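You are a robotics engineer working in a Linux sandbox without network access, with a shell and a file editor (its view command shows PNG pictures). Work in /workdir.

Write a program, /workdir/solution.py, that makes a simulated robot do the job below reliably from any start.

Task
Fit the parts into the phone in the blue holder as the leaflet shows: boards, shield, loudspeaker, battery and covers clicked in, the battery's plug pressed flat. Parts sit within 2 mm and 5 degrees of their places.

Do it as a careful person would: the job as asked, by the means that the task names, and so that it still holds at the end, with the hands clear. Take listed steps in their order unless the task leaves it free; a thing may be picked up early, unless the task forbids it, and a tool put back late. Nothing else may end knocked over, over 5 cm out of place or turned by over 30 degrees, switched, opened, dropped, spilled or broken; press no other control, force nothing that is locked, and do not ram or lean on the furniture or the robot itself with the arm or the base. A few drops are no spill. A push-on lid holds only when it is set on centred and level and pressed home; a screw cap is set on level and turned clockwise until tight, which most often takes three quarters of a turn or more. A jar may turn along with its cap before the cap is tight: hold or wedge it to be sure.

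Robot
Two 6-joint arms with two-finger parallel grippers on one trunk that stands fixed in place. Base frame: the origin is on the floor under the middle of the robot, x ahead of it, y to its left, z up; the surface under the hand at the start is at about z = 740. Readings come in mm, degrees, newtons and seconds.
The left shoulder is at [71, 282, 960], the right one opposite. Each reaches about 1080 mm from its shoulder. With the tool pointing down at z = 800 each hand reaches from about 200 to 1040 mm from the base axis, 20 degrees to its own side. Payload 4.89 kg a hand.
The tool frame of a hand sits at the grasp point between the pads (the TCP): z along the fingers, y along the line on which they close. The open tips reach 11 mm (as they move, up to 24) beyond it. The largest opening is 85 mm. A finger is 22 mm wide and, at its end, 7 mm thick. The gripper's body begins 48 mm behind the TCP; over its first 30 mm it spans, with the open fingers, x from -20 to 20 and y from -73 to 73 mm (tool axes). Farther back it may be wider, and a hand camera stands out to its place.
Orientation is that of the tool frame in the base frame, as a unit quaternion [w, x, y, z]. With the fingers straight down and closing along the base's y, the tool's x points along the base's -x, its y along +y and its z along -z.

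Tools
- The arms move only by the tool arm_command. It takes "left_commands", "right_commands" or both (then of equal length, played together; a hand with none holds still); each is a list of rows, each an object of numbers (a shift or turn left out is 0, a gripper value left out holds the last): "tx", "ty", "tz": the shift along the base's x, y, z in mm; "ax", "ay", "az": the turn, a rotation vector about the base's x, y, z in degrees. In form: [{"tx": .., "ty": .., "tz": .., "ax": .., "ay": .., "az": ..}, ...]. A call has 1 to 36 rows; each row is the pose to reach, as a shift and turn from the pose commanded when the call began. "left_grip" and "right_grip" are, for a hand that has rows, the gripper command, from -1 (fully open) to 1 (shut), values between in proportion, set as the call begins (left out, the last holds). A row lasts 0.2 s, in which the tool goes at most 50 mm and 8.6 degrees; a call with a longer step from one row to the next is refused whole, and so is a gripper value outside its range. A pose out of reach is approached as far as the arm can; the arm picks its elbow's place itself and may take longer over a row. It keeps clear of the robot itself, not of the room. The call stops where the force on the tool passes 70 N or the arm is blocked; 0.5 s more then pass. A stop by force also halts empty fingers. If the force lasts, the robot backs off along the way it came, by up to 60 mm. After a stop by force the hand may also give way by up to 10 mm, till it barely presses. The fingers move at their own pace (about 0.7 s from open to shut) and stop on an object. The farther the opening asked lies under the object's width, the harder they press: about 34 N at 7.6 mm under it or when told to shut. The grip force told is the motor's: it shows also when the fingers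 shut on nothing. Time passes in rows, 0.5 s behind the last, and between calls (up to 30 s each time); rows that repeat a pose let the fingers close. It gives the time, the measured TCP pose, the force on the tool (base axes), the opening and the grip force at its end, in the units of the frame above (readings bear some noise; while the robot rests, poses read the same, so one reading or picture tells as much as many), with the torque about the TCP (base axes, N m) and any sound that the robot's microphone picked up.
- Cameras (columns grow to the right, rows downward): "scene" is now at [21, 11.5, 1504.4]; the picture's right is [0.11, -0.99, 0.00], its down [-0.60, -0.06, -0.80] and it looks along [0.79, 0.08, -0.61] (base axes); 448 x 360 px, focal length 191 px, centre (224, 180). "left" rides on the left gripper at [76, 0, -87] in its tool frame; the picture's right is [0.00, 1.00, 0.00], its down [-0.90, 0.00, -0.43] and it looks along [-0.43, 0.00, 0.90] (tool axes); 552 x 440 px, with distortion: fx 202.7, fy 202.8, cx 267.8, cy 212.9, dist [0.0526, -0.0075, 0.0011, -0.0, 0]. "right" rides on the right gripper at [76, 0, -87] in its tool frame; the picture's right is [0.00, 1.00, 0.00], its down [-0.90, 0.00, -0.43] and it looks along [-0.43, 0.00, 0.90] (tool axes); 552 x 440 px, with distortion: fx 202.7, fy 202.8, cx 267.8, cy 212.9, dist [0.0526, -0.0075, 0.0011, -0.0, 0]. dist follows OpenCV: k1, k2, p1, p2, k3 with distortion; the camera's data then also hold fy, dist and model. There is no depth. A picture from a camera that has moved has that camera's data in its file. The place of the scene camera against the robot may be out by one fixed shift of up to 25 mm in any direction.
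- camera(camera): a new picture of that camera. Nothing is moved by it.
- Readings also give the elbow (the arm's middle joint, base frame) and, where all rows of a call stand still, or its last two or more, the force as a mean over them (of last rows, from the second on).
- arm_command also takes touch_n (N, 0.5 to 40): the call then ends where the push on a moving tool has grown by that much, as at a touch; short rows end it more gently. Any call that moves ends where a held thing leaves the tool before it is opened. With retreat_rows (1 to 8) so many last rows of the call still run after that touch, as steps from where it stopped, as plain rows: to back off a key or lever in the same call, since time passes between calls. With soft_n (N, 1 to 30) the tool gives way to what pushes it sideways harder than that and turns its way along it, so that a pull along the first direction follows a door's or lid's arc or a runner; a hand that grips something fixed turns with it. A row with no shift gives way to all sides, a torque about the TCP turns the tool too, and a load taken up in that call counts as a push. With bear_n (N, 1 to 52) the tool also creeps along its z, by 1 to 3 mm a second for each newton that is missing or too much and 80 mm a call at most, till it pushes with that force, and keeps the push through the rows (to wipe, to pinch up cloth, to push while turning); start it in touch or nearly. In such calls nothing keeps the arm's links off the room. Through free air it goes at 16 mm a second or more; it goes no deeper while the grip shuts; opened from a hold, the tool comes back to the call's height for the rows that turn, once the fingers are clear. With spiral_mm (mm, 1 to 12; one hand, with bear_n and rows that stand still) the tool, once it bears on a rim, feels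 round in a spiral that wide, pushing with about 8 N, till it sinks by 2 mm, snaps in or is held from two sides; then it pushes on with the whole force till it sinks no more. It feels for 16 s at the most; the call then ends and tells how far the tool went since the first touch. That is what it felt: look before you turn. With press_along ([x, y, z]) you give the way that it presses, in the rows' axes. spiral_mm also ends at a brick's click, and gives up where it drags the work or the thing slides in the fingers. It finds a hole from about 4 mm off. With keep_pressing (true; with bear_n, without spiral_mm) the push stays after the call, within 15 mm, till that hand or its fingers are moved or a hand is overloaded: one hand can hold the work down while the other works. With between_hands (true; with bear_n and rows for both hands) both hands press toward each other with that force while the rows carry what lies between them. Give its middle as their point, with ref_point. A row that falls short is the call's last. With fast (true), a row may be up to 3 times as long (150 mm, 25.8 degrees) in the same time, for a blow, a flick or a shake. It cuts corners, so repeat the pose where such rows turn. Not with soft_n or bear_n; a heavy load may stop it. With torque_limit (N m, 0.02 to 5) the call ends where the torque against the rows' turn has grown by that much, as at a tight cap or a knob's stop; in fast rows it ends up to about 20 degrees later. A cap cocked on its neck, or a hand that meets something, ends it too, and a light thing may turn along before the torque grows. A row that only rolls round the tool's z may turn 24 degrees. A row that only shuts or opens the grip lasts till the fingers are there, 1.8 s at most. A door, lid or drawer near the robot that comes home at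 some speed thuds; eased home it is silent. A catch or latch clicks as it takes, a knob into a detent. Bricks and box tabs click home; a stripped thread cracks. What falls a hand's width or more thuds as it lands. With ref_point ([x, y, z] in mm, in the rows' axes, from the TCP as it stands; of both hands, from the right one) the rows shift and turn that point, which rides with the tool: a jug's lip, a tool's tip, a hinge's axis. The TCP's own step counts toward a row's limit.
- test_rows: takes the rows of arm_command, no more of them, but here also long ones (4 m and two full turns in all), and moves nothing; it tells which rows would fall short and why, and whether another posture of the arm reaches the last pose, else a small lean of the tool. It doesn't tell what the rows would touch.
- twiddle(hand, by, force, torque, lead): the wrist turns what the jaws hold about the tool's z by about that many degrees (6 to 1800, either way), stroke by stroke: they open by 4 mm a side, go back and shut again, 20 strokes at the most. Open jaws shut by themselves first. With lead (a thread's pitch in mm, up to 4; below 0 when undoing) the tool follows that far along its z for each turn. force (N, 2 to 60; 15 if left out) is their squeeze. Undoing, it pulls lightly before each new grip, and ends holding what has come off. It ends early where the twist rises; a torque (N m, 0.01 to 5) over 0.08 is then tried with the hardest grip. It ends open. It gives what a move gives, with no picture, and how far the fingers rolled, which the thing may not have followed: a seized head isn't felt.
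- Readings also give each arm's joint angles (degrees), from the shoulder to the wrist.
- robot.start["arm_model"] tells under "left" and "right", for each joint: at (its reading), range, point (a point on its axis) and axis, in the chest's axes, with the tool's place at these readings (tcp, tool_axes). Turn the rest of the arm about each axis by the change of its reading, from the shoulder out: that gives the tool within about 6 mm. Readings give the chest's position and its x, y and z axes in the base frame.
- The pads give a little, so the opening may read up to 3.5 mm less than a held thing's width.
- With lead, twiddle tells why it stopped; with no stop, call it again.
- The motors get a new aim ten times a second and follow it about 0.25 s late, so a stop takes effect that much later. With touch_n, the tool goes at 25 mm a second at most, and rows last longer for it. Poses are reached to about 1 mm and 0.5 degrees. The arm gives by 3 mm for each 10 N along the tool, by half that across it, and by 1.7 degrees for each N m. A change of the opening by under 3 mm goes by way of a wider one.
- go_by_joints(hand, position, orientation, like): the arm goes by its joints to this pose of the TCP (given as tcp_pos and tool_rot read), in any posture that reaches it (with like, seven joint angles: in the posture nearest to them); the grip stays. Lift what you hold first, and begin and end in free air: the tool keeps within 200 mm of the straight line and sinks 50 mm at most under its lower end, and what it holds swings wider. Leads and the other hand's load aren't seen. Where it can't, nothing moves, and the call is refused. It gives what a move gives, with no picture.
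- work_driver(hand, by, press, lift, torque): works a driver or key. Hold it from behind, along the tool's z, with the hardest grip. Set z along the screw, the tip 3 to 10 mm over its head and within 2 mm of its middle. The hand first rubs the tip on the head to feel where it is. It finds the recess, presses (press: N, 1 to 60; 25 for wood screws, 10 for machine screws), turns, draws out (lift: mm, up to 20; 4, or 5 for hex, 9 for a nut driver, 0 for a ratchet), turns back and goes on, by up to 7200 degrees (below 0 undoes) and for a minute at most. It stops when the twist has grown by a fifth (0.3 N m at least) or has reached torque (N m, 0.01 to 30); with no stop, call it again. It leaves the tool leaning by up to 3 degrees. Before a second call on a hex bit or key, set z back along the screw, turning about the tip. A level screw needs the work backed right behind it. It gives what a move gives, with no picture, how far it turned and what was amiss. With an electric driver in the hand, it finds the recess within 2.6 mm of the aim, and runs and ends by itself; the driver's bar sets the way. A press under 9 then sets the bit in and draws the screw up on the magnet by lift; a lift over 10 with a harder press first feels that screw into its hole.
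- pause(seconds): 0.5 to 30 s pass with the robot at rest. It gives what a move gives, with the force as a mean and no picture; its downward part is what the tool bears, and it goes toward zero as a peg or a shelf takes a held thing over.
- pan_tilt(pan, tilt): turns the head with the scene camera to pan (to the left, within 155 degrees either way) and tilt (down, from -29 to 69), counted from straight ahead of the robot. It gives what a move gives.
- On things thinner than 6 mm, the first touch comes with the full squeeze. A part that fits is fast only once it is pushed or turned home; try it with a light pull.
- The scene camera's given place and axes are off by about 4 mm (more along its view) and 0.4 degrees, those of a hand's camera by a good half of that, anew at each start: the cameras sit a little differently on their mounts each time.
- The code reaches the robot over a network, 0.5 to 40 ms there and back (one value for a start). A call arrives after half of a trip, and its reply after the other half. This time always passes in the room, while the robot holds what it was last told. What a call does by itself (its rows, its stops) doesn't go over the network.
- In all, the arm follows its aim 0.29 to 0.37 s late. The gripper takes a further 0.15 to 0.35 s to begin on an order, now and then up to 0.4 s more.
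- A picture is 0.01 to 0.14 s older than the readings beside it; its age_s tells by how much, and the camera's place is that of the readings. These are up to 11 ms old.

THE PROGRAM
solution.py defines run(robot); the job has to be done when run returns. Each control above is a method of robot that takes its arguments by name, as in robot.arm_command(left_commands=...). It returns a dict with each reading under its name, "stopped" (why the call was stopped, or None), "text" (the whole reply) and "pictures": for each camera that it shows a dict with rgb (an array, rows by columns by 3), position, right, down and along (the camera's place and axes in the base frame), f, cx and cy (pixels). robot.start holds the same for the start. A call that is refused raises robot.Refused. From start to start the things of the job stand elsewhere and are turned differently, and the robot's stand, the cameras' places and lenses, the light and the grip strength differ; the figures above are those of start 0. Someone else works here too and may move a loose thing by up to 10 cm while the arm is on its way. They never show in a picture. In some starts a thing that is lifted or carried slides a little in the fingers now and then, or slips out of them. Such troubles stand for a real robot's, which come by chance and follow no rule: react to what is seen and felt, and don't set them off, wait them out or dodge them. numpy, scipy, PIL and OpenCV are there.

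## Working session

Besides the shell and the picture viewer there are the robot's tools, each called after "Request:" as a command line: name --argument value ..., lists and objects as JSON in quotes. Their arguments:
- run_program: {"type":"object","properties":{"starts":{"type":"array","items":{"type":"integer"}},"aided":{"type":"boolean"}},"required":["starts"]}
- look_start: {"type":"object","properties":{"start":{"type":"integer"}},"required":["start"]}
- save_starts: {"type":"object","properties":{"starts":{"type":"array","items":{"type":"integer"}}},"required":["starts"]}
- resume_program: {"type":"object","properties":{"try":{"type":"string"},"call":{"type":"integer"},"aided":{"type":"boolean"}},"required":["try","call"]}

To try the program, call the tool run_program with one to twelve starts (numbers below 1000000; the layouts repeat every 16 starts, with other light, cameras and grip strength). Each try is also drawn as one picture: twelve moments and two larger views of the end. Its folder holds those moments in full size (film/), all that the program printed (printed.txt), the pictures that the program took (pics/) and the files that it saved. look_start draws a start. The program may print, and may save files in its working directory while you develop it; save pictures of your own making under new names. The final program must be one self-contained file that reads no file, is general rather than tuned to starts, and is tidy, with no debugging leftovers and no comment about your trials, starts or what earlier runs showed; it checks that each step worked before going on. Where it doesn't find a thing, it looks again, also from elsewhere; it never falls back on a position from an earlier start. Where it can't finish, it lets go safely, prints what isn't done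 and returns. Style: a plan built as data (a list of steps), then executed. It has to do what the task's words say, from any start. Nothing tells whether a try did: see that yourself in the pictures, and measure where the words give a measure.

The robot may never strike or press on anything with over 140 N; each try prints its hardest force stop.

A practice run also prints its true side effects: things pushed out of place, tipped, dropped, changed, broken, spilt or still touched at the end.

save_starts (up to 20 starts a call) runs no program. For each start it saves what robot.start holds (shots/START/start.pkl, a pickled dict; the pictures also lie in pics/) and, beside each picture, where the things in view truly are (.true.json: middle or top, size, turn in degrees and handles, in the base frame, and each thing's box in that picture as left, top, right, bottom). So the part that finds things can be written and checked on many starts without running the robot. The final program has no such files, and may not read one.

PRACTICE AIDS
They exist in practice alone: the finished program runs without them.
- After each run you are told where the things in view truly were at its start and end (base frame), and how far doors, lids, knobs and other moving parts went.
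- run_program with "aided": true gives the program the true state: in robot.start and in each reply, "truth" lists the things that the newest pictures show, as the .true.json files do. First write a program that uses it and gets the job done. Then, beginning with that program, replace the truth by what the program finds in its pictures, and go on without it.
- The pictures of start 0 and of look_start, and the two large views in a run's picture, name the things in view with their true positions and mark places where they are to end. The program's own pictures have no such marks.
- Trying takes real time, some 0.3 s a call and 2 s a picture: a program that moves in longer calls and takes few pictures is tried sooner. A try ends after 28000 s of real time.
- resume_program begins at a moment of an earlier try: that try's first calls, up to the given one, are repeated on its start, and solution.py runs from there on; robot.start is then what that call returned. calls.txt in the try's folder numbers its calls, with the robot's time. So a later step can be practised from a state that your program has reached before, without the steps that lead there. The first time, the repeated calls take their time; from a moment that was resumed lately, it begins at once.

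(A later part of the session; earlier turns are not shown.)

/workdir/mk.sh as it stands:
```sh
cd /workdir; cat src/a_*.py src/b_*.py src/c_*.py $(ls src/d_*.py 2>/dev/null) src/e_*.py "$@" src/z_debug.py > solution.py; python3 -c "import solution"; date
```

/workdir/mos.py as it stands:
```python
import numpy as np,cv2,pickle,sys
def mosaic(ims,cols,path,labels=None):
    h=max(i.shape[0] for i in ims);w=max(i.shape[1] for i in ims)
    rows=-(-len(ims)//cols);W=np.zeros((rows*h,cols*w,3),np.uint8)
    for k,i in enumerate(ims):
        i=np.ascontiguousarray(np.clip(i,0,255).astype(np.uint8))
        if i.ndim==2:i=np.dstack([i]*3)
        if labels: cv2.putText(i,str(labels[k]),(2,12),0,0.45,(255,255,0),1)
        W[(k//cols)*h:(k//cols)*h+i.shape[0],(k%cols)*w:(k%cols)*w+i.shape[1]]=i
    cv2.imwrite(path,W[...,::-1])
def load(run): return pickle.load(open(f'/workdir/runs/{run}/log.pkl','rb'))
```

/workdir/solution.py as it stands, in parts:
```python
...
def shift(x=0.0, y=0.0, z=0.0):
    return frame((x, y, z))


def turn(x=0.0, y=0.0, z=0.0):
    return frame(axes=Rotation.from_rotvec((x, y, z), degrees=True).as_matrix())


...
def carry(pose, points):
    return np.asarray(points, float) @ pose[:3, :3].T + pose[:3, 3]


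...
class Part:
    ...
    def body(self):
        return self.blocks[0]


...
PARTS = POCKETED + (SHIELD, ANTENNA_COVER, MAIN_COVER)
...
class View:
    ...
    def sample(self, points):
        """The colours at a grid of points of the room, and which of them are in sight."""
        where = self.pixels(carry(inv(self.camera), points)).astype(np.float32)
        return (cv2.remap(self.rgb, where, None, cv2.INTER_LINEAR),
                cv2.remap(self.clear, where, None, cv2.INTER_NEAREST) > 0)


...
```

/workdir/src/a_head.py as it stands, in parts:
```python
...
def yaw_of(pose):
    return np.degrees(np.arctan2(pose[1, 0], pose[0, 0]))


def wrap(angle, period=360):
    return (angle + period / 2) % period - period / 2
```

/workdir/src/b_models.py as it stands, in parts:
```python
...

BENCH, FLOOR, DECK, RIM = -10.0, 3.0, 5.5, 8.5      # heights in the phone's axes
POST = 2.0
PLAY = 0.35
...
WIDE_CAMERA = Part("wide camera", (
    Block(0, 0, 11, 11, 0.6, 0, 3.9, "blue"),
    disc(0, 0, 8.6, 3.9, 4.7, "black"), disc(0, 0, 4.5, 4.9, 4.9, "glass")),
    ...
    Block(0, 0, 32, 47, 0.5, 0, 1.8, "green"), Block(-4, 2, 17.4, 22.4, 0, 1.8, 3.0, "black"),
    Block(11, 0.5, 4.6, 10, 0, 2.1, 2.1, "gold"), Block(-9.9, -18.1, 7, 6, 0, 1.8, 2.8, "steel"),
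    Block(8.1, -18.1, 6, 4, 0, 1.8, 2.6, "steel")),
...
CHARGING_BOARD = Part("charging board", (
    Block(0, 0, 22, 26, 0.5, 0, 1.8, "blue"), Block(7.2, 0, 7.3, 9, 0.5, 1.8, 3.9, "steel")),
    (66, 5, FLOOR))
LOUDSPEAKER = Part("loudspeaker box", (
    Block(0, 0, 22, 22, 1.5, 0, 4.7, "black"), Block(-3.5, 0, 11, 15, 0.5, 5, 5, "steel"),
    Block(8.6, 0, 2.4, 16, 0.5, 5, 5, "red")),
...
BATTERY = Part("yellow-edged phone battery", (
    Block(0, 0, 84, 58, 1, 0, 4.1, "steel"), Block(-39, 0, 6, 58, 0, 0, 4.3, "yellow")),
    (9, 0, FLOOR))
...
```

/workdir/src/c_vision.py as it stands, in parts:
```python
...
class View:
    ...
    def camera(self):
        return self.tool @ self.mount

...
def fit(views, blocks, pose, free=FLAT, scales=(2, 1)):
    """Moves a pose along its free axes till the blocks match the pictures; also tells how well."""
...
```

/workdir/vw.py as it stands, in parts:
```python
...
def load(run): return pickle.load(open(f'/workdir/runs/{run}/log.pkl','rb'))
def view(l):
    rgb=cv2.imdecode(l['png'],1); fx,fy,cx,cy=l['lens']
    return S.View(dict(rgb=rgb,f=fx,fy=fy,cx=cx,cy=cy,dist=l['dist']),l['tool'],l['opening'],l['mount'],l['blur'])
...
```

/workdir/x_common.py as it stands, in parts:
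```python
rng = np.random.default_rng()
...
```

View /workdir/pics/v.png

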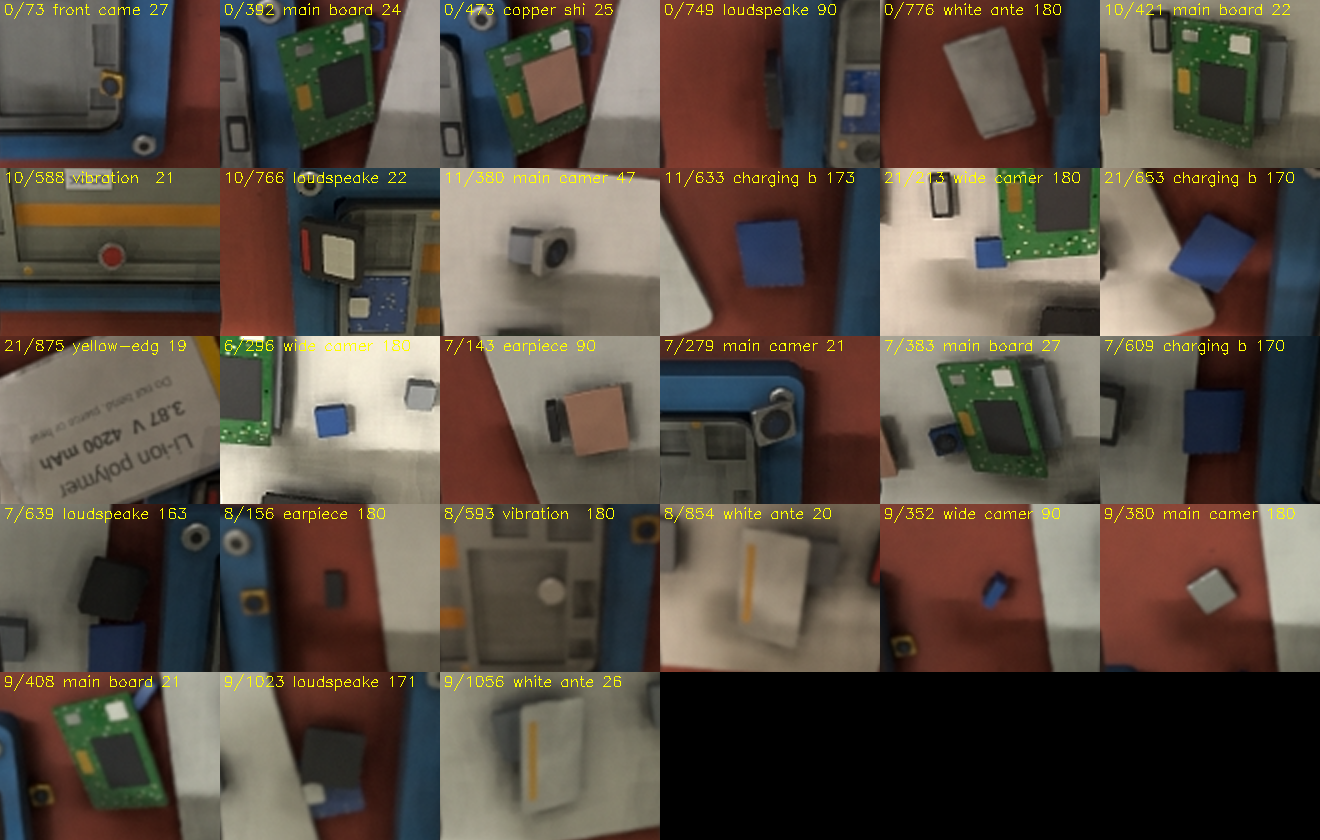

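```bash
cd /workdir && cat > ds.py <<'EOF'
from vw import *
from solution import *
import glob
PH=[(815,-50),(865,50),(765,-50),(915,-100),(865,-50),(965,-50),(915,-100),(815,-50),(815,-150),(915,0),(865,-100),(765,-100),(765,50),(765,0),(865,50),(815,0)]
BY={p.name:p for p in PARTS}
def runs(*a): return [r.split('/')[-1] for x in a for r in sorted(glob.glob(f'/workdir/runs/{x}*'))]
def phone_of(r): return shift(*PH[int(r.split('start')[1])%16],750)@turn(z=-90)
def g(hx,hy,pitch,z):
    x,y=np.meshgrid(np.arange(-hx,hx+1e-6,pitch),np.arange(hy,-hy-1e-6,-pitch)); return np.dstack([x,y,np.full_like(x,z)])
def casts(r,L):
    out={}
    for side in ('left','right'):
        cs=[]
        for l in L:
            if l['by'][-1]=='calibrate' and l['side']==side:
                c,ok=view(l).sample(carry(phone_of(r),g(75,34,2,4))); ok[:,20:64]=False; cs.append(np.median(c[ok],0))
        cs=np.array(cs); out[side]=np.median(cs/cs.mean(1,keepdims=True),0)
    return out
def bview(l,cast):
    v=view(l); v.cast=cast[l['side']]; return v
EOF
cat > d5.py <<'EOF'
from ds import *
def cov(b,p):
    q=np.abs(p[...,:2]-(b.x,b.y))-(np.array([b.length,b.width])/2-b.radius); return norm(np.maximum(q,0),axis=-1)+np.minimum(q.max(-1),0)-b.radius
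R={}
for r in runs('016'):
    L=load(r); cast=casts(r,L)
    for i,l in enumerate(L):
        n=l['notes']
        if n.get('tag')=='post' and 'part' in n:
            part=BY[n['part']]
            for ll in (L[i-1],l):
                v=view(ll); P=g(part.body.length/2+14,part.body.width/2+14,.4,0); Q=P.copy(); Q[...,2]=-7
                c,ok=v.sample(carry(n['pose'],Q)); bg=np.median(c[ok&(cov(part.body,P)>8)],0)/cast[ll['side']]
                R.setdefault(('board',0,''),[]).append(bg/bg.mean())
                for k,b in enumerate(part.blocks):
                    d=-cov(b,P)
                    for o in part.blocks[k+1:]: d=np.minimum(d,cov(o,P))
                    Q[...,2]=b.face; c,ok=v.sample(carry(n['pose'],Q)); m=ok&(d>min(1.5,.6*d.max()))
                    if m.any(): R.setdefault((part.name,k,b.material),[]).append(np.median(c[m],0)/cast[ll['side']]/bg.mean())
for k,a in R.items():
    a=np.array(a); print(k,np.median(a,0),'lum sd',np.log(a.mean(1)).std().round(2),'chroma sd',np.log(a[:,[0,2]]/a[:,1:2]).std(0))
EOF
python3 d5.py
```

```text
('board', 0, '') [1.01 0.99 1.01] lum sd 0.0 chroma sd [0.02 0.03]
('front camera', 0, 'gold') [0.69 0.56 0.38] lum sd 0.14 chroma sd [0.01 0.06]
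('front camera', 1, 'black') [0.29 0.26 0.22] lum sd 0.15 chroma sd [0.02 0.08]
('front camera', 2, 'glass') [0.24 0.27 0.36] lum sd 0.1 chroma sd [0.05 0.04]
('earpiece', 0, 'black') [0.27 0.25 0.26] lum sd 0.12 chroma sd [0.01 0.02]
('earpiece', 1, 'steel') [0.65 0.64 0.63] lum sd 0.07 chroma sd [0.01 0.02]
('wide camera', 0, 'blue') [0.25 0.36 0.59] lum sd 0.04 chroma sd [0.04 0.02]
('wide camera', 1, 'black') [0.23 0.25 0.32] lum sd 0.05 chroma sd [0.02 0.03]
('wide camera', 2, 'glass') [0.23 0.27 0.36] lum sd 0.03 chroma sd [0.01 0.01]
('main camera', 0, 'steel') [0.62 0.61 0.61] lum sd 0.14 chroma sd [0.01 0.02]
('main camera', 1, 'black') [0.26 0.26 0.27] lum sd 0.17 chroma sd [0.02 0.03]
('main camera', 2, 'glass') [0.25 0.28 0.38] lum sd 0.18 chroma sd [0.05 0.08]
('main board', 0, 'green') [0.29 0.54 0.31] lum sd 0.1 chroma sd [0.11 0.09]
('main board', 1, 'black') [0.28 0.28 0.29] lum sd 0.1 chroma sd [0.01 0.02]
('main board', 2, 'gold') [0.91 0.71 0.32] lum sd 0.15 chroma sd [0.01 0.04]
('main board', 3, 'steel') [1.21 1.2  1.22] lum sd 0.09 chroma sd [0.01 0.01]
('main board', 4, 'steel') [0.68 0.69 0.7 ] lum sd 0.19 chroma sd [0.01 0.03]
('copper shield can', 0, 'copper') [0.91 0.69 0.62] lum sd 0.22 chroma sd [0.02 0.01]
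('vibration motor', 0, 'steel') [0.77 0.64 0.65] lum sd 0.16 chroma sd [0.06 0.02]
('vibration motor', 1, 'red') [0.83 0.3  0.28] lum sd 0.24 chroma sd [0.06 0.04]
('charging board', 0, 'blue') [0.4  0.5  0.84] lum sd 0.07 chroma sd [0.06 0.06]
('charging board', 1, 'steel') [1.01 1.01 1.04] lum sd 0.13 chroma sd [0.01 0.02]
('loudspeaker box', 0, 'black') [0.31 0.3  0.32] lum sd 0.04 chroma sd [0.02 0.02]
('loudspeaker box', 1, 'steel') [1.01 1.   1.03] lum sd 0.1 chroma sd [0.01 0.02]
('loudspeaker box', 2, 'red') [0.89 0.33 0.34] lum sd 0.05 chroma sd [0.06 0.03]
('white antenna cover', 0, 'white') [1.01 1.01 1.08] lum sd 0.14 chroma sd [0.01 0.03]
('white antenna cover', 1, 'gold') [1.05 0.84 0.5 ] lum sd 0.12 chroma sd [0.02 0.1 ]
('yellow-edged phone battery', 0, 'steel') [1.07 1.09 1.2 ] lum sd 0.06 chroma sd [0.01 0.02]
('yellow-edged phone battery', 1, 'yellow') [0.98 0.77 0.19] lum sd 0.07 chroma sd [0.02 0.23]
('main board cover', 0, 'black') [0.27 0.26 0.28] lum sd 0.05 chroma sd [0.01 0.02]
('main board cover', 1, 'graphite') [0.5  0.51 0.56] lum sd 0.05 chroma sd [0.01 0.02]
('main board cover', 2, 'gold') [1.17 1.13 0.89] lum sd 0.06 chroma sd [0.02 0.02]
```

```bash
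cd /workdir && python3 - <<'EOF'
import re
s=open('src/b_models.py').read()
s=s.replace('''BENCH, FLOOR, DECK, RIM''','''COLOURS = {"black": (27, 27, 28), "glass": (24, 27, 37), "graphite": (50, 51, 55),
           "steel": (72, 71, 72), "white": (100, 100, 106), "gold": (92, 72, 38),
           "yellow": (92, 72, 22), "copper": (91, 69, 62), "red": (87, 30, 30),
           "green": (29, 54, 31), "blue": (40, 50, 84), "navy": (25, 37, 64)}

BENCH, FLOOR, DECK, RIM''',1)
s=s.replace('0, 3.9, "blue")','0, 3.9, "navy")').replace('1.8, 2.8, "steel")','1.8, 2.8, "white")').replace('1.8, 3.9, "steel")','1.8, 3.9, "white")').replace('5, 5, "steel")','5, 5, "white")').replace('0, 4.1, "steel")','0, 4.1, "white")')
open('src/b_models.py','w').write(s)
EOF
cat > src/d_search.py <<'EOF'


# ---------------------------------------------------------------- searching pictures

def grid(half, pitch):
    """Points in a plane, evenly round its origin."""
    xs, ys = (pitch * np.arange(-n, n + 1) for n in np.ceil(np.multiply(half, (1, 1)) / pitch))
    return np.dstack(np.meshgrid(xs, ys, 0))


def plan_view(views, plane, points):
    """The views blended on a plane, nearer ones counting for more; black where none sees it."""
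    points = carry(plane, points)
    total, weights = 0, 1e-9
    for view in views:
        colours, seen = view.sample(points)
        weight = (seen / ((points - view.camera[:3, 3]) ** 2 / 1e4).sum(2) ** 3)[..., None]
        total, weights = total + weight * colours / view.cast, weights + weight
    return (total / weights).astype(np.float32)


def edge_field(image):
    """The way that edges run, as vectors of twice the angle, and their strength."""
    down, along = np.gradient(np.atleast_3d(image), axis=(0, 1))
    return (np.dstack([(along ** 2 - down ** 2).mean(2), (2 * along * down).mean(2)]),
            (along ** 2 + down ** 2).mean(2, keepdims=True))


def tints(image):
    """Brightness and two hues, such that more light only adds to the first."""
    return (np.log(image + 2) @ np.array([[0.15, 1, 0], [0.15, -1, -1], [0.15, 0, 1]])).astype(np.float32)


@lru_cache(maxsize=None)
def template(blocks, yaw, pitch, blur):
    """How blocks look from above: their tints, how much each pixel counts, and their edges."""
    points = carry(turn(z=-yaw), grid(np.hypot(blocks[0].length, blocks[0].width) / 2 + blur, pitch))
    image, edges, length, inside = np.array(COLOURS[blocks[0].material]), 0, 0, None
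    for block in blocks:
        past = np.abs(points[..., :2] - block[:2]) - np.divide(block[2:4], 2) + block.radius
        outside = norm(np.maximum(past, 0), axis=2) + np.minimum(past.max(2), 0) - block.radius
        cover = ndtr(-outside / blur)
        image = image + cover[..., None] * (COLOURS[block.material] - image)
        if inside is None:
            inside = ndtr(-1 - 1.5 * outside / blur)
        if block.material != "glass":
            field, strength = edge_field(cover)
            edges, length = edges + field, length + strength.sum()
    return tints(image), (inside / inside.sum()).astype(np.float32), (edges / length).astype(np.float32)


def likeness(image, blocks, yaws, pitch, blur):
    """For each yaw and pixel, how much the image there looks like the blocks: 1 at most."""
    def summed(values, weights):
        return cv2.matchTemplate(values, weights, cv2.TM_CCORR)

    seen = tints(image)
    field, strength = edge_field(np.log(image + 10))
    field, squares, light = field / (strength + EPS ** 2), (seen ** 2).sum(2), seen[..., 0].copy()
    scores = []
    for yaw in yaws:
        tint, weight, edges = template(blocks, yaw, pitch, blur)
        weighted = tint * weight[..., None]
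        miss = (summed(squares, weight) - 2 * summed(seen, weighted) + (tint * weighted).sum()
                - (summed(light, weight) - weighted[..., 0].sum()) ** 2)
        scores.append(summed(field, edges) - LAM * np.sqrt(np.maximum(miss, 0) + 0.05 ** 2))
    return np.array(scores)

EPS, LAM = 0.02, 2.5

def spot(views, part, planes, half, count, blur):
    """The likeliest poses of a part that lies on one of some parallel planes, the best first."""
    pitch = float(np.clip(part.body.length / 16, 0.7 * blur, 2))
    points = grid(np.add(half, np.hypot(*part.body[2:4]) / 2), pitch)
    yaws = np.arange(0, part.period or 1, 7.5 if part.body.width > 30 else 15)
    scores = np.array([likeness(plan_view(views, plane @ shift(z=part.body.face), points),
                                part.blocks, yaws, pitch, float(np.hypot(blur, 0.5 * pitch))) for plane in planes])
    border = (len(points) - scores.shape[2]) // 2
    points, best, found = points[border:-border, border:-border], scores.max((0, 1)), []
    for _ in range(count):
        row, column = np.unravel_index(best.argmax(), best.shape)
        level, yaw = np.unravel_index(scores[..., row, column].argmax(), scores.shape[:2])
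        found.append((best[row, column], planes[level] @ shift(*points[row, column]) @ turn(z=yaws[yaw])))
        best[norm(points - points[row, column], axis=2) < max(8, part.body.length / 2)] = -np.inf
    return found
EOF
sh mk.sh x_common.py e10.py; cat > d6.py <<'EOF'
from ds import *
import time
out={}
for r in runs('016'):
    L=load(r); cast=casts(r,L); ph=phone_of(r)
    sv=[l for l in L if l['notes'].get('kind')=='survey' and l['notes']['tag']=='start']; T=sv[-1]['truth']; V=[bview(l,cast) for l in sv]
    if r.endswith('t21'): cv2.imwrite('pics/v.png',plan_view(V,ph@shift(0,-50,5),grid((370,170),.5))[::-1,:,::-1])
    t0=time.time()
    for p in PARTS:
        f=spot(V,p,[ph@shift(0,-50,z) for z in (-10,-5,2)],(350,150),4,1.2)
        d=[norm(x[1][:2,3]-T[p.name]['centre'][:2])<6 for x in f]
        k=d.index(True) if any(d) else -1
        out.setdefault(p.name,[]).append(f"{k}:{f[k][0]:.2f}/{max(x[0] for x,y in zip(f,d) if not y):.2f}"+('' if abs(wrap(yaw_of(f[k][1])-T[p.name]['yaw'],p.period or 1))<12 else 'Y')+('' if f[k][1][2,3]==752 else 'Z'))
    print(r,round(time.time()-t0),end=' ')
print()
for k,v in out.items(): print(k[:16].ljust(16),*v)
EOF
python3 d6.py
```

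```text
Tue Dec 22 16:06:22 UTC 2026
016_start0 21 016_start10 21 016_start11 21 016_start21 21 016_start6 18 016_start7 19 016_start8 19 016_start9 20 
front camera     0:0.07/-0.37 0:0.09/-0.36 0:0.08/-0.32 0:0.04/-0.39 0:-0.08/-0.42 0:-0.01/-0.35 0:0.01/-0.24 0:0.04/-0.29
earpiece         0:0.46/0.36 0:0.39/0.32 0:0.49/0.34 1:0.40/0.40 0:0.36/0.29 1:0.37/0.41 0:0.41/0.36 1:0.43/0.47
wide camera      0:0.38/0.13 0:0.36/0.08 0:0.39/0.14 0:0.29/0.10 0:0.37/0.11 0:0.31/0.11 0:0.29/0.20 0:0.35/0.17
main camera      0:0.39/0.18 0:0.31/0.16 0:0.39/0.20 0:0.29/0.22 0:0.30/0.19 0:0.23/0.18 0:0.39/0.18 0:0.36/0.22
main board       0:0.28/-1.03 0:0.33/-1.06Z 0:0.26/-1.05Z 0:0.19/-1.06 0:0.20/-1.07 0:0.26/-1.03 0:0.23/-1.06 0:0.32/-1.09
vibration motor  0:0.48/-0.39 0:0.57/-0.46 0:0.51/-0.49 0:0.35/-0.43Z 0:0.43/-0.32 0:0.39/-0.30 0:0.17/-0.42 0:0.36/-0.36
charging board   0:0.23/-0.24Z 0:-0.00/-0.39Z 0:0.04/-0.38Z 0:0.33/-0.30Z 0:0.25/-0.23Z 0:0.07/-0.39Z 0:0.21/-0.36Z 0:0.17/-0.34Z
loudspeaker box  0:0.42/-0.10 0:0.41/-0.24 0:0.47/-0.23 0:0.51/-0.20 0:0.44/-0.09 0:0.53/-0.24 0:0.50/-0.25 0:0.37/-0.23
yellow-edged pho 0:0.46/0.03Z 0:0.36/0.03Z 0:0.51/0.05Z 0:0.42/0.03Z 0:0.53/0.02Z 0:0.43/-0.02Z 0:0.43/0.01Z 0:0.49/-0.03
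copper shield ca 0:0.52/-0.01 0:0.43/-0.07 0:0.50/0.04 0:0.33/-0.01 0:0.14/0.02Z 0:0.52/0.01 0:0.51/-0.02 0:0.44/-0.03
white antenna co 0:0.44/0.26 0:0.51/0.29 0:0.43/0.27 0:0.37/0.28Z 0:0.45/0.26 0:0.57/0.30 0:0.41/0.19 0:0.39/0.24
main board cover 0:0.59/0.14Z 0:0.63/0.16Z 0:0.64/0.15Z 0:0.58/0.12Z 0:0.59/0.12Z 0:0.57/0.14Z 0:0.67/0.09Z 0:0.67/0.14Z[ WARN:0@65.037] global loadsave.cpp:1063 imwrite_ Unsupported depth image for selected encoder is fallbacked to CV_8U.
```

View /workdir/pics/v.png

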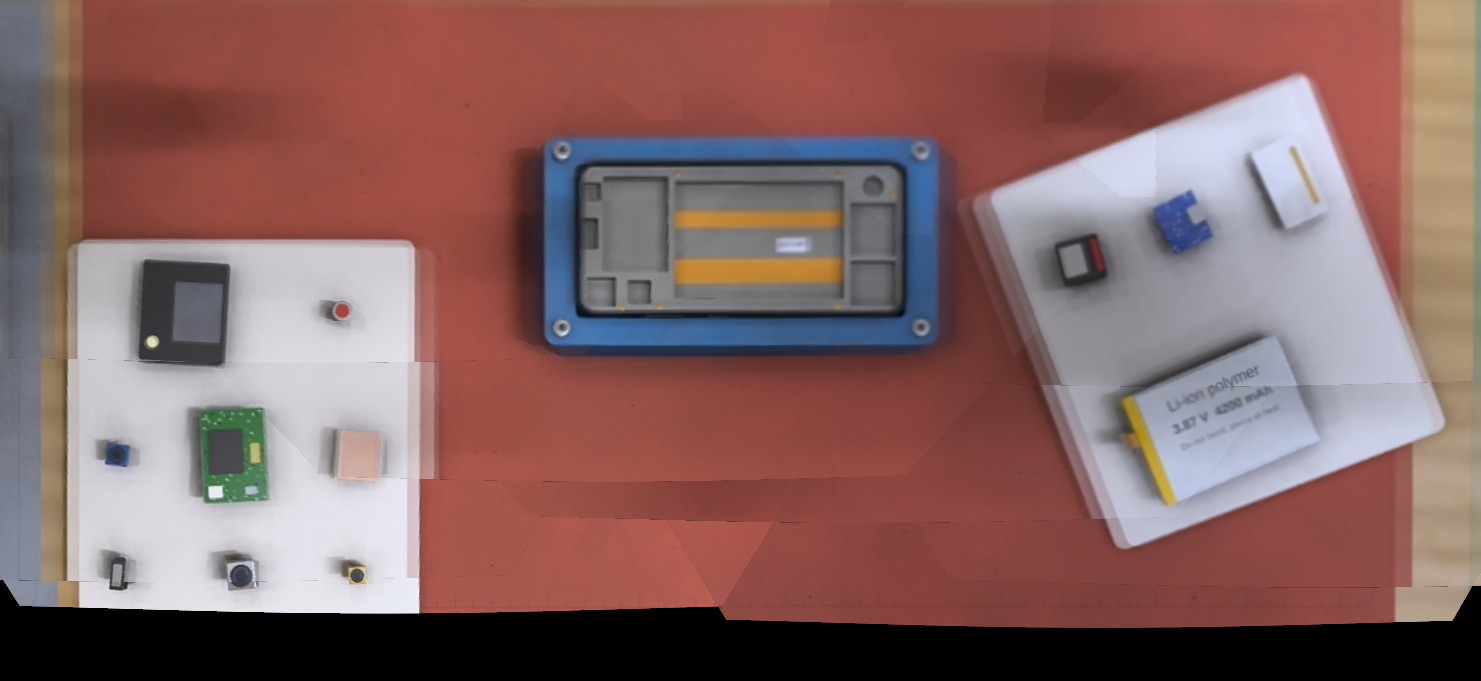

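```bash
cd /workdir && for f in runs/016_*/printed.txt; do awk -v f=${f:14:3} '/EXAMINE/{e=$0; sub(/ 6dof.*/,"",e); sub(/.*(dropped|again|dragged) /,"",e)} /PICK.*flat/{print $0, "|", f, e}' $f; done | grep -E "\|.* 0 \[74" | sed -E 's/  PICK //; s/ +/ /g; s/held \[[^]]*\] [^ ]* \[[^]]*\] [0-9]+//; s/ flat//; s/\.0([],])/\1/g; s/-?[0-9.]+ 0 \[(74.).*/\1/' | sort | cut -c1-150
```

```text
charging board MISS lean 0 push 0.0 sq 1.2 z [-0.62 -0.62 1.68] F [-0.1 4.3 0.9]  21.1 0.1 call 643 | 0/p [859, -257, 747] 745
charging board MISS lean 0 push 1.0 sq 1.2 z [-0.87 -0.87 0.13] F [2.1 4. 2.6]  20.7 0.1 call 670 | 0/p [859, -256, 747] 745
charging board MISS lean 0 push 2.5 sq 1.2 z [1.02 0.82 4.42] F [ 6.6 13.7 1.3]  21.3 0.1 call 952 | 6/p [940, -220, 742] 740
charging board MISS lean 0 push 2.5 sq 2.0 z [-0.47 -0.47 0.23] F [4.3 5.8 7.8]  19.3 0.0 call 656 | 0/p [859, -258, 747] 745
charging board MISS lean 0 push 2.5 sq 4.0 z [-0.34 -0.34 3.16] F [3.9 0.5 0. ]  17.6 0.1 call 684 | 0/p [858, -256, 747] 745
charging board OK lean 0 push 0.0 sq 4.0 z [-0.41 -0.41 0.39] F [-0.4 3.4 13.3]  21.6 12.7 call 698 | 0/p [858, -253, 747] 745
charging board OK lean 0 push 1.0 sq 2.0 z [-0.18 -0.58 0.32] F [2.6 5.4 9.8]  22.1 10.1 call 695 | 10/ [735, -105, 742] 740
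charging board OK lean 0 push 2.5 sq 1.2 z [-0.61 -0.61 0.29] F [ 3.5 6.9 15.8]  21.9 5.0 call 712 | 10/ [736, -103, 742] 740
copper shield can OK lean 10 push 0.0 sq 1.2 z [-0.06 -0.06 0.74] F [-1. 2.2 2.6]  20.1 3.1 call 718 | 6/p [785, -68, 741] 740
copper shield can OK lean 10 push 2.5 sq 1.2 z [-0.14 -0.24 0.96] F [3.6 7. 3.1]  20.0 2.6 call 734 | 6/p [784, -96, 741] 740
copper shield can OK lean 28 push 2.5 sq 1.2 z [0.17 0.17 0.77] F [3.7 5.7 2.9]  20.1 3.2 call 496 | 21/ [834, -46, 741] 740
copper shield can OK lean 28 push 2.5 sq 2.0 z [-0.18 -0.18 0.62] F [3.6 5.1 5.1]  19.6 5.7 call 479 | 21/ [901, 87, 741] 740
copper shield can OK lean 28 push 2.5 sq 2.0 z [0.15 0.05 0.85] F [3. 4.2 5.4]  20.0 5.6 call 513 | 21/ [835, -18, 741] 740
earpiece OK lean 0 push 0.0 sq 1.2 z [-0.47 -0.47 -0.47] F [0.7 0.2 7.4]  7.1 7.1 call 195 | 11/ [716, 58, 742] 740
front camera MISS lean 4 push 2.5 sq 4.0 z [ 0.25 0.15 -0.05] F [3.9 5. 0.1]  3.9 0.0 call 86 | 10/ [799, 55, 747] 745
front camera OK lean 0 push 2.5 sq 1.2 z [0.61 0.51 0.91] F [ 4. 6.7 18.5]  8.5 18.4 call 95 | 7/p [741, 72, 742] 740
front camera OK lean 30 push 1.0 sq 4.0 z [0.56 0.46 0.66] F [ 2.1 1.8 15.2]  8.4 16.2 call 96 | 21/ [924, 73, 742] 740
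main board MISS lean 0 push 0.0 sq 1.2 z [-1.37 -1.37 2.03] F [0.9 8.8 1.4]  31.4 0.1 call 557 | 8/p [761, 1, 747] 745
main board MISS lean 0 push 0.0 sq 2.0 z [0.79 0.79 2.89] F [0.4 4.1 1.2]  30.4 0.0 call 512 | 8/p [760, -3, 747] 745
main board MISS lean 0 push 2.5 sq 2.0 z [0.79 0.49 2.59] F [4.1 7. 1. ]  30.3 0.1 call 499 | 8/p [759, -1, 747] 745
main board MISS lean 0 push 2.5 sq 4.0 z [-1.13 -1.33 0.37] F [ 5.1 8.9 19.7]  28.5 0.1 call 529 | 8/p [761, -5, 747] 745
main board MISS lean 0 push 2.5 sq 4.0 z [-1.17 -1.47 1.53] F [5.9 8.7 1.7]  28.1 0.0 call 543 | 8/p [761, -2, 747] 745
main board OK lean 0 push 1.0 sq 1.2 z [-1. -1.1 0.6] F [1.9 5.9 2.2]  32.1 2.3 call 569 | 11/ [635, -126, 742] 740
main board OK lean 10 push 0.0 sq 2.0 z [-1.3 -1.3 0.2] F [0.4 3.3 4.7]  32.3 4.9 call 589 | 6/p [786, -77, 742] 740
main board OK lean 10 push 0.0 sq 2.0 z [-1.42 -1.42 -0.12] F [-0.3 3.5 4.7]  31.8 4.4 call 571 | 6/p [784, -60, 742] 740
main board OK lean 28 push 1.0 sq 1.2 z [-1.03 -1.03 0.27] F [2.2 4.2 4.3]  31.7 3.8 call 405 | 21/ [835, -82, 742] 740
main board OK lean 28 push 2.5 sq 2.0 z [-1.15 -1.25 0.15] F [2.5 7.1 5.4]  31.9 5.7 call 389 | 21/ [834, -52, 742] 740
main board cover MISS lean 8 push 1.0 sq 1.2 z [-0.85 -0.95 1.35] F [ 2.1 6.7 26.7]  44.2 2.4 call 1416 | 9/p [784, 34, 741] 740
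main board cover MISS lean 8 push 2.5 sq 1.2 z [-1.56 -1.56 0.74] F [4.6 8.2 4.8]  45.0 0.7 call 1434 | 9/p [784, 34, 741] 740
main board cover MISS lean 8 push 2.5 sq 1.2 z [-1.58 -1.68 0.92] F [4.7 8.9 9.7]  43.4 0.0 call 1448 | 9/p [784, 34, 741] 740
main board cover OK lean 0 push 0.0 sq 2.0 z [-1.62 -1.62 0.38] F [-0.1 3.7 3.2]  43.9 3.6 call 996 | 0/p [685, -41, 741] 740
main board cover OK lean 0 push 1.0 sq 2.0 z [-1.51 -1.51 0.69] F [2.5 6.9 3.8]  44.0 3.3 call 979 | 0/p [684, -48, 741] 740
main board cover OK lean 22 push 0.0 sq 1.2 z [-0.94 -0.94 0.86] F [0.3 4.3 2.5]  44.0 2.5 call 1384 | 6/p [781, -95, 741] 740
main board cover OK lean 22 push 0.0 sq 2.0 z [-1.37 -1.37 0.73] F [0.2 2.9 4.3]  44.3 4.8 call 1401 | 6/p [786, -87, 741] 740
main camera MISS lean 2 push 2.5 sq 2.0 z [12.77 1.37 5.27] F [27.7 34.2 2.3]  11.5 0.0 call 406 | 6/p [858, 17, 743] 740
main camera OK lean 16 push 0.0 sq 4.0 z [0.35 0.35 0.75] F [ 0.3 1.9 13.1]  14.1 13.0 call 265 | 21/ [886, 72, 743] 740
white antenna cover OK lean 0 push 0.0 sq 4.0 z [-0.43 -0.43 0.77] F [ 0.2 3.2 21.5]  24.1 21.2 call 812 | 11/ [635, -61, 741] 740
white antenna cover OK lean 0 push 1.0 sq 1.2 z [-0.5 -0.6 0.3] F [2.7 5.6 4.9]  24.0 5.2 call 796 | 11/ [632, -139, 741] 740
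white antenna cover OK lean 16 push 0.0 sq 1.2 z [-0.48 -0.48 0.62] F [-0.6 3.4 3.3]  24.0 3.7 call 791 | 21/ [988, -240, 746] 745
white antenna cover OK lean 16 push 2.5 sq 1.2 z [-0.51 -0.61 0.19] F [3.8 6.1 4.7]  24.1 4.4 call 808 | 21/ [836, -13, 741] 740
white antenna cover OK lean 16 push 2.5 sq 4.0 z [-0.88 -0.98 0.12] F [ 4.2 7.6 11.1]  23.9 11.5 call 824 | 21/ [836, -31, 741] 740
yellow-edged phone battery OK lean 0 push 2.5 sq 8 z [-0.17 -0.27 0.63] F [ 3.1 6.9 30.5]  84.0 30.4 call 977 | 8/p [730, -214, 742] 740
```

```bash
cd /workdir && python3 - <<'EOF'
s=open('src/d_search.py').read()
s=s.replace('''                - (summed(light, weight) - weighted[..., 0].sum()) ** 2)''','''                - FREE * (summed(light, weight) - weighted[..., 0].sum()) ** 2)''').replace('EPS, LAM = 0.02, 2.5','EPS, LAM, FREE = 0.02, 2.5, 0.75')
s+='''

def locate(views, part, point):
    """The pose of a part that lies near a point, level or aslant, and how much it looks the part."""
    def fitted(slant, free):
        planes = [shift(point[0], point[1], BENCH_HEIGHT + z) @ slant for z in np.arange(0, 22, 2.4)]
        score, pose = spot(views, part, planes, 14, 1, 0.8)[0]
        return score, pose, free

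    spin = (5,) if part.period else ()
    slants = [turn(z=way) @ turn(x=angle) @ turn(z=-way) for way in (0, 90, 180, 270) for angle in (15, 35)]
    level = fitted(np.eye(4), 0)[1]
    pose, match = max((fit(views, part.blocks, level @ shift(z=z), (0, 1, 2) + spin, (1,)) for z in (-1, 0, 1)), key=lambda f: f[1])
    best = sorted((fitted(slant, 0) for slant in slants), key=lambda f: -f[0])[:2]
    aslant, better = max((fit(views, part.blocks, start, (0, 1, 2, 3, 4) + spin, (1, 1)) for start in [pose] + [b[1] for b in best]), key=lambda f: f[1])
    return [(p, m, spot(views, part, [p], 0, 1, 0.8)[0][0]) for p, m in ((pose, match), (aslant, better))]
'''
s=s.replace("np.hypot(*part.body[2:4]) / 2), pitch)","np.hypot(*part.body[2:4]) / 2 + 2), pitch)")
open('src/d_search.py','w').write(s)
s=open('src/b_models.py').read()
s=s.replace('POST = 2.0','BENCH_HEIGHT = 740.0\nPOST = 2.0')
open('src/b_models.py','w').write(s)
s=open('ds.py').read()
s=s.replace("out[side]=np.median(cs/cs.mean(1,keepdims=True),0)","out[side]=np.median(cs,0)/GREY").replace("def runs(","GREY=70\ndef runs(")
open('ds.py','w').write(s)
EOF
sh mk.sh x_common.py e10.py; cat > d7.py <<'EOF'
from ds import *
# brightness of parts against phone grey
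for r in runs('016'):
    L=load(r); cast=casts(r,L); o=[]
    for i,l in enumerate(L):
        n=l['notes']
        if 'part' in n and n['kind']=='close' and l['truth'][n['part']]['tilt']<3 and n['tag']!='again':
            p=BY[n['part']]; t,w,e=template(p.blocks,0,.5,.8); P=grid(np.hypot(*p.body[2:4])/2+.8,.5)
            im=plan_view([bview(x,cast) for x in L[i-1:i+1]],n['pose']@shift(z=p.body.face),P)
            o.append((((tints(im)-t)[...,0]*w).sum()/.45,l['side']=='left',n['tag']=='placed'))
    o=np.array(o); print(r,cast['left'].mean().round(2),cast['right'].mean().round(2),*[np.percentile(o[o[:,1]==k,0],(0,25,50,75,100)) for k in (1,0)],o[o[:,2]==1,0])
EOF
python3 d7.py
```

```text
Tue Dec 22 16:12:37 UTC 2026
016_start0 1.5 1.08 [-0.07 -0.05 -0.02  0.03  0.12] [-0.09  0.02  0.1   0.16  0.23] [ 0.12 -0.09]
016_start10 1.13 1.03 [0.1  0.2  0.23 0.24 0.3 ] [-0.05  0.05  0.13  0.25  0.34] [ 0.05 -0.01]
016_start11 1.26 1.13 [-0.26 -0.03  0.09  0.13  0.17] [-0.04  0.05  0.13  0.25  0.4 ] [ 0.14  0.14 -0.    0.09]
016_start21 1.69 1.13 [-0.21 -0.01  0.05  0.08  0.11] [-0.    0.14  0.27  0.3   0.5 ] [-0.21  0.04  0.11 -0.1   0.13  0.19]
016_start6 1.75 1.08 [0.09 0.17 0.21 0.24 0.25] [-0.06  0.05  0.14  0.23  0.52] [ 0.21  0.05 -0.06  0.24]
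016_start7 1.49 0.86 [-0.24 -0.19 -0.13 -0.1  -0.04] [-0.    0.06  0.13  0.15  0.17] [-0.19 -0.18]
016_start8 1.15 1.02 [0.03 0.09 0.15 0.2  0.29] [0.02 0.13 0.21 0.31 0.43] [0.03]
016_start9 1.32 1.07 [-0.34  0.02  0.09  0.11  0.23] [0.09 0.16 0.21 0.22 0.31] []
```

```bash
cd /workdir && sed -i 's/GREY=70/GREY=64/' ds.py && cat > d8.py <<'EOF'
from ds import *
import time,multiprocessing as mp
cv2.setNumThreads(1)
def work(r):
    L=load(r); cast=casts(r,L); o=[]; rng=np.random.default_rng(0)
    for i,l in enumerate(L):
        n=l['notes']
        if 'part' in n and n['kind']=='close' and n['tag'] in ('post','dropped','placed'):
            p=BY[n['part']]; t=l['truth'][p.name]
            if t['tilt']>60: continue
            V=[bview(x,cast) for x in L[i-1:i+1]]; t0=time.time()
            res=locate(V,p,np.add(t['centre'],rng.uniform(-5,5,3)))
            o.append((r,l['n'],p.name,n['tag'],t,res,time.time()-t0))
    return o
with mp.Pool(2) as P: R=sum(P.map(work,runs('016')),[])
pickle.dump(R,open('d8.pkl','wb'))
EOF
export OMP_NUM_THREADS=1 OPENBLAS_NUM_THREADS=1; time python3 d8.py; cat > d9.py <<'EOF'
from ds import *
R=pickle.load(open('d8.pkl','rb'))
tilt=lambda p: np.degrees(np.arccos(min(1,p[2,2])))
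print('time',np.mean([x[-1] for x in R]))
for p in PARTS:
    mid=(max(b.face for b in p.blocks)+p.body.base)/2
    a=[]
    for r,n,name,tag,t,res,_ in R:
        if name!=p.name: continue
        (p0,m0,s0),(p1,m1,s1)=res
        if t['tilt']<3:
            e=carry(p0,(0,0,mid))-t['centre']; a.append((s0,m0,m1/m0,tilt(p1),norm(e[:2]),p0[2,3]+p.body.base-t['foot_top_z'][0],abs(wrap(yaw_of(p0)-t['yaw'],p.period or 1))))
            if a[-1][4]>1.8 or a[-1][6]>6 or abs(a[-1][5])>2: print('    BAD',r,n,tag,np.array(a[-1]))
    a=np.array(a); print(p.name,len(a),'min',a.min(0)[[0,1,5]],'med',np.median(a,0),'max',a.max(0)[2:])
    print('    tilted',*[f"{t['tilt']}>{tilt(res[1][0]):.0f} x{res[1][1]/res[0][1]:.2f} s{res[0][2]:.2f}/{res[1][2]:.2f} e{norm(carry(res[1][0],(0,0,mid))-t['centre']):.0f};" for r,n,name,tag,t,res,_ in R if name==p.name and t['tilt']>=3])
EOF
python3 d9.py
```

```text
time 4.854823266108012
    BAD 016_start9 71 dropped [-0.02  0.69  1.04 10.76  1.06 -2.62  2.38]
front camera 17 min [-0.22  0.56 -2.62] med [ 0.08  0.88  1.01  4.61  0.43 -0.35  0.92] max [ 1.06 11.06  1.09  0.32  3.88]
    tilted 27>31 x1.28 s-0.14/-0.08 e10;
earpiece 15 min [ 0.48  1.1  -0.68] med [ 0.54  1.35  1.01  3.25  0.43 -0.07  0.28] max [ 1.04 10.31  0.74  0.2   0.75]
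    tilted 3>9 x1.04 s0.42/0.39 e1;
wide camera 13 min [-0.01  1.   -1.25] med [ 0.32  1.38  1.    3.01  0.59 -0.69  0.46] max [ 1.05 10.    1.01  1.03  2.83]
    tilted
main camera 13 min [ 0.33  0.89 -0.66] med [ 0.42  1.24  1.    2.35  0.58 -0.27  1.07] max [ 1.02  4.38  0.98 -0.07  4.84]
    tilted 47>45 x1.40 s-0.07/0.30 e1; 47>26 x1.22 s0.07/0.14 e6; 21>20 x1.23 s0.34/0.43 e1;
main board 10 min [-0.43  0.84 -0.32] med [0.16 1.27 1.   0.49 0.4  0.11 0.33] max [1.02 1.41 0.69 0.5  0.83]
    tilted 24>24 x1.87 s-0.45/0.18 e1; 22>22 x1.50 s-0.19/0.11 e1; 22>22 x1.58 s-0.14/0.15 e0; 7>7 x1.30 s0.07/0.13 e1; 12>12 x1.94 s-0.42/-0.00 e1; 6>6 x1.22 s-0.08/-0.00 e1; 25>25 x1.82 s-0.42/0.14 e0; 27>27 x1.60 s-0.47/0.13 e1; 21>22 x1.62 s-0.21/0.24 e1;
vibration motor 15 min [ 0.2   0.48 -0.54] med [0.43 0.97 1.01 5.56 0.49 0.13 0.  ] max [ 1.12 10.09  1.01  0.53  0.  ]
    tilted 21>24 x1.24 s0.40/0.51 e1;
charging board 15 min [ 0.09  0.68 -0.8 ] med [ 0.2   1.25  1.    1.32  0.38 -0.24  0.44] max [ 1.07 10.58  0.9   0.57  1.  ]
    tilted
loudspeaker box 12 min [ 0.51  1.4  -1.37] med [ 0.54  2.03  1.    0.67  0.44 -0.72  0.22] max [1.02 1.97 0.67 0.11 0.65]
    tilted 22>22 x1.54 s0.04/0.42 e1; 9>8 x1.20 s0.54/0.58 e0;
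    BAD 016_start0 780 post [ 0.45  1.24  1.03  2.13  2.02 -1.49  0.61]
yellow-edged phone battery 11 min [ 0.2   1.   -1.49] med [ 0.41  1.27  1.03  1.47  0.88 -0.97  0.23] max [ 1.05  7.06  2.02 -0.27  0.93]
    tilted 3>4 x1.19 s0.48/0.46 e1; 5>4 x1.20 s0.28/0.22 e1; 19>19 x1.61 s0.17/0.19 e1; 10>9 x1.41 s0.16/0.26 e1; 17>16 x1.52 s0.05/0.11 e2; 17>16 x1.42 s0.19/0.30 e1; 7>7 x1.22 s0.31/0.47 e1;
    BAD 016_start9 544 post [0.53 0.98 1.02 6.06 1.85 0.71 0.  ]
copper shield can 10 min [ 0.48  0.85 -0.89] med [ 0.54  0.99  1.02  2.77  0.75 -0.38  0.28] max [1.03 6.97 1.85 0.71 0.55]
    tilted 25>22 x1.59 s0.30/0.66 e1; 16>17 x1.26 s0.60/0.68 e1; 8>9 x1.07 s0.56/0.66 e1; 11>8 x1.05 s0.71/0.76 e0;
white antenna cover 13 min [ 0.38  1.39 -0.65] med [ 0.56  1.47  1.02  1.65  0.41 -0.13  0.23] max [1.05 3.25 0.76 0.26 0.7 ]
    tilted 13>12 x1.39 s0.30/0.49 e1; 10>10 x1.29 s0.43/0.57 e1; 20>18 x1.50 s0.36/0.49 e1; 26>31 x1.26 s0.28/0.62 e1;
main board cover 10 min [ 0.32  1.05 -0.63] med [ 0.59  1.79  1.    0.42  0.57 -0.47  0.23] max [1.02 3.28 0.73 0.12 0.67]
    tilted 10>9 x1.36 s0.32/0.59 e0; 5>5 x1.13 s0.47/0.50 e1; 5>4 x1.10 s0.47/0.47 e0; 5>5 x1.27 s0.41/0.52 e1; 10>10 x1.57 s0.30/0.56 e1; 6>7 x1.36 s0.49/0.49 e1; 10>10 x1.25 s0.38/0.54 e1; 8>9 x1.28 s0.56/0.62 e1;
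real	7m57.497s
user	15m35.622s
sys	0m0.533s
```

```bash
cd /workdir && python3 - <<'EOF'
s=open('src/d_search.py').read()
s=s[:s.index('def locate')]
s=s.replace('''        scores.append(summed(field, edges) - LAM * np.sqrt(np.maximum(miss, 0) + 0.05 ** 2))''','''        leeway = 1 + 10 * (tint * weighted)[..., 1:].sum()
        scores.append(summed(field, edges) - LAM * np.sqrt(np.maximum(miss, 0) / leeway + 0.05 ** 2))''')
s+='''def locate(views, part, point):
    """The pose of a part that lies near a point, level or aslant, and how much it looks the part."""
    def spotted(slant):
        planes = [shift(point[0], point[1], BENCH_HEIGHT + z) @ slant for z in np.arange(0, 22, 2.4)]
        return spot(views, part, planes, 14, 1, 0.8)[0]

    def best_fit(starts, free):
        free += (5,) if part.period else ()
        return max((fit(views, part.blocks, start, free, (1,)) for start in starts), key=lambda f: f[1])

    level, match = best_fit([spotted(np.eye(4))[1]], (0, 1, 2))
    aslant, better = best_fit([level], (0, 1, 2, 3, 4))
    if better > 1.04 * match:
        slants = sorted((spotted(turn(*np.multiply(way, angle))) for angle in (15, 35)
                         for way in ((1, 0), (0, 1), (-1, 0), (0, -1))), key=lambda s: -s[0])
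        aslant, better = best_fit([aslant, slants[0][1], slants[1][1]], (0, 1, 2, 3, 4))
    pose = aslant if better > 1.13 * match else level
    return pose, spot(views, part, [pose], 0, 1, 0.8)[0][0], max(match, better)
'''
open('src/d_search.py','w').write(s)
EOF
sh mk.sh x_common.py e10.py; cat > d10.py <<'EOF'
from ds import *
import time,multiprocessing as mp
cv2.setNumThreads(1)
R0=pickle.load(open('d8.pkl','rb'))
def work(r):
    L=load(r); cast=casts(r,L); o=[]; rng=np.random.default_rng(0); ph=phone_of(r); N={l['n']:i for i,l in enumerate(L)}
    for rr,n,name,tag,t,res,_ in R0:
        if rr!=r: continue
        i=N[n]; V=[bview(x,cast) for x in L[i-1:i+1]]; k=int(res[1][1]>1.13*res[0][1])
        o.append((r,n,name,tag,res[k][0],res[k][1],1))
        for p in rng.choice(PARTS,3,replace=False):
            T=L[i]['truth'][p.name]['centre']
            c=[x[1][:3,3] for x in spot(V,p,[shift(*t['centre'][:2],z) for z in (745,752)],60,1,1.2)]
            home=carry(ph,p.place)
            if norm(home-t['centre'])<70: c.append(home)
            for j,q in enumerate(c):
                if norm(q-T)<25+p.body.length/2: continue
                pose=spot(V,p,[shift(*q[:2],z) for z in np.arange(740,762,2.4)],14,1,.8)[0][1]
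                pose,m=fit(V,p.blocks,pose,(0,1,2,5) if p.period else (0,1,2),(1,))
                o.append((r,n,p.name,'home' if j else 'false',pose,m,0))
    return o
with mp.Pool(2) as P: R=sum(P.map(work,runs('016')),[])
pickle.dump(R,open('d10.pkl','wb'))
EOF
cat > d11.py <<'EOF'
from ds import *
R=pickle.load(open('d10.pkl','rb')); O={}
for r in runs('016'):
    L=load(r); cast=casts(r,L); N={l['n']:i for i,l in enumerate(L)}; last=None
    for rr,n,name,tag,pose,m,good in R:
        if rr!=r: continue
        if n!=last: V=[bview(x,cast) for x in L[N[n]-1:N[n]+1]]; last=n
        O.setdefault((name,good),[]).append((round(float(spot(V,BY[name],[pose],0,1,.8)[0][0]),2),round(m,1),tag[:2]))
for p in PARTS: print(p.name[:12].ljust(12),'med',np.median([x[0] for x in O[p.name,1]]).round(2),'+',*['%.2f/%.1f%s'%x for x in sorted(O[p.name,1])[:4]],' -',*['%.2f/%.1f%s'%x for x in sorted(O[p.name,0])[::-1][:5]],len(O[p.name,0]))
EOF
export OMP_NUM_THREADS=1 OPENBLAS_NUM_THREADS=1; time python3 d10.py; python3 d11.py
```

```text
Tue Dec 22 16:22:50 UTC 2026
front camera med 0.26 + 0.11/0.6pl 0.16/0.7dr 0.16/0.7dr 0.20/0.9dr  - 0.08/0.7fa 0.03/1.6fa 0.02/1.0fa 0.01/0.6fa -0.00/0.5fa 51
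earpiece     med 0.54 + 0.42/1.0dr 0.48/1.5po 0.49/1.3po 0.50/1.8dr  - 0.24/0.7fa 0.19/0.5fa 0.18/1.2fa 0.18/0.9fa 0.16/0.5fa 27
wide camera  med 0.47 + 0.20/1.0dr 0.41/1.4po 0.44/1.4po 0.45/1.4dr  - 0.21/0.9fa 0.20/1.1fa 0.19/0.7fa 0.07/0.9fa -0.05/0.6fa 10
main camera  med 0.44 + 0.16/1.1dr 0.32/1.1po 0.34/1.1po 0.36/1.2po  - 0.24/1.1fa 0.16/1.3fa 0.16/0.5fa 0.10/0.6fa 0.09/0.8fa 39
main board   med 0.44 + 0.08/1.2dr 0.35/1.1dr 0.39/1.2dr 0.42/1.3dr  - -0.13/1.2fa -0.15/1.0fa -0.23/0.9fa -0.23/0.8fa -0.27/0.5ho 31
vibration mo med 0.59 + 0.44/1.0po 0.51/0.9po 0.51/1.0po 0.53/1.1po  - 0.14/0.6fa 0.10/1.0fa 0.09/1.0fa 0.07/0.8fa 0.06/0.7fa 45
charging boa med 0.39 + 0.29/1.3po 0.31/1.3po 0.32/0.9po 0.33/1.3po  - 0.09/0.9fa 0.09/0.9fa 0.07/0.7fa 0.06/1.0fa 0.05/1.0fa 62
loudspeaker  med 0.6 + 0.50/1.3dr 0.57/1.4pl 0.58/1.7dr 0.58/1.9dr  - 0.09/1.2fa -0.07/0.4fa -0.08/0.8fa -0.09/0.7fa -0.11/1.1fa 39
yellow-edged med 0.41 + 0.24/1.6dr 0.29/1.0po 0.30/1.8dr 0.32/1.4dr  - 0.12/0.9fa 0.10/0.9fa 0.09/1.2fa 0.09/1.2fa 0.09/1.1fa 80
copper shiel med 0.64 + 0.51/0.9po 0.54/0.9po 0.55/1.0po 0.56/0.9po  - 0.18/1.1fa 0.16/1.3fa 0.16/0.7fa 0.15/0.9fa 0.10/0.6fa 17
white antenn med 0.58 + 0.40/1.4dr 0.43/1.4po 0.44/1.5po 0.47/1.4po  - 0.26/1.0fa 0.22/0.8fa 0.19/0.9fa 0.16/1.1fa 0.16/0.7fa 51
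main board c med 0.57 + 0.34/1.4dr 0.44/1.1pl 0.48/1.3dr 0.50/1.4dr  - 0.19/0.6fa 0.18/0.5ho 0.18/0.5fa 0.15/0.7ho 0.15/0.7fa 87
real	4m8.558s
user	8m10.374s
sys	0m0.619s
```

```bash
cd /workdir && export OMP_NUM_THREADS=1 OPENBLAS_NUM_THREADS=1; cat > d12.py <<'EOF'
from ds import *
from mos import mosaic
R=pickle.load(open('d10.pkl','rb')); O={}
for r in runs('016'):
    L=load(r); cast=casts(r,L); N={l['n']:i for i,l in enumerate(L)}
    for rr,n,name,tag,pose,m,good in R:
        if rr!=r or not good: continue
        V=[bview(x,cast) for x in L[N[n]-1:N[n]+1]]; p=BY[name]; h=.7*max(p.body[2:4])
        pose=pose@turn(z=-(yaw_of(pose)+90-wrap(yaw_of(pose)+90,p.period or 1e-3)))
        O.setdefault(name,[]).append(plan_view(V,pose@shift(z=p.body.face),grid(h,h/59.9)))
a=[];b=[]
for p in PARTS:
    a.append(np.median(O[p.name],0)[::-1]*2); h=.7*max(p.body[2:4]); P=grid(h,h/59.9); im=np.array(COLOURS['steel'])
    for k in p.blocks:
        past=np.abs(P[...,:2]-k[:2])-np.divide(k[2:4],2)+k.radius; o=norm(np.maximum(past,0),axis=2)+np.minimum(past.max(2),0)-k.radius
        im=im+ndtr(-o/.8)[...,None]*(COLOURS[k.material]-im)
    b.append(im[::-1]*2)
mosaic(a+b,12,'pics/v.png')
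EOF
python3 d12.py
```

```text
(no output)
```

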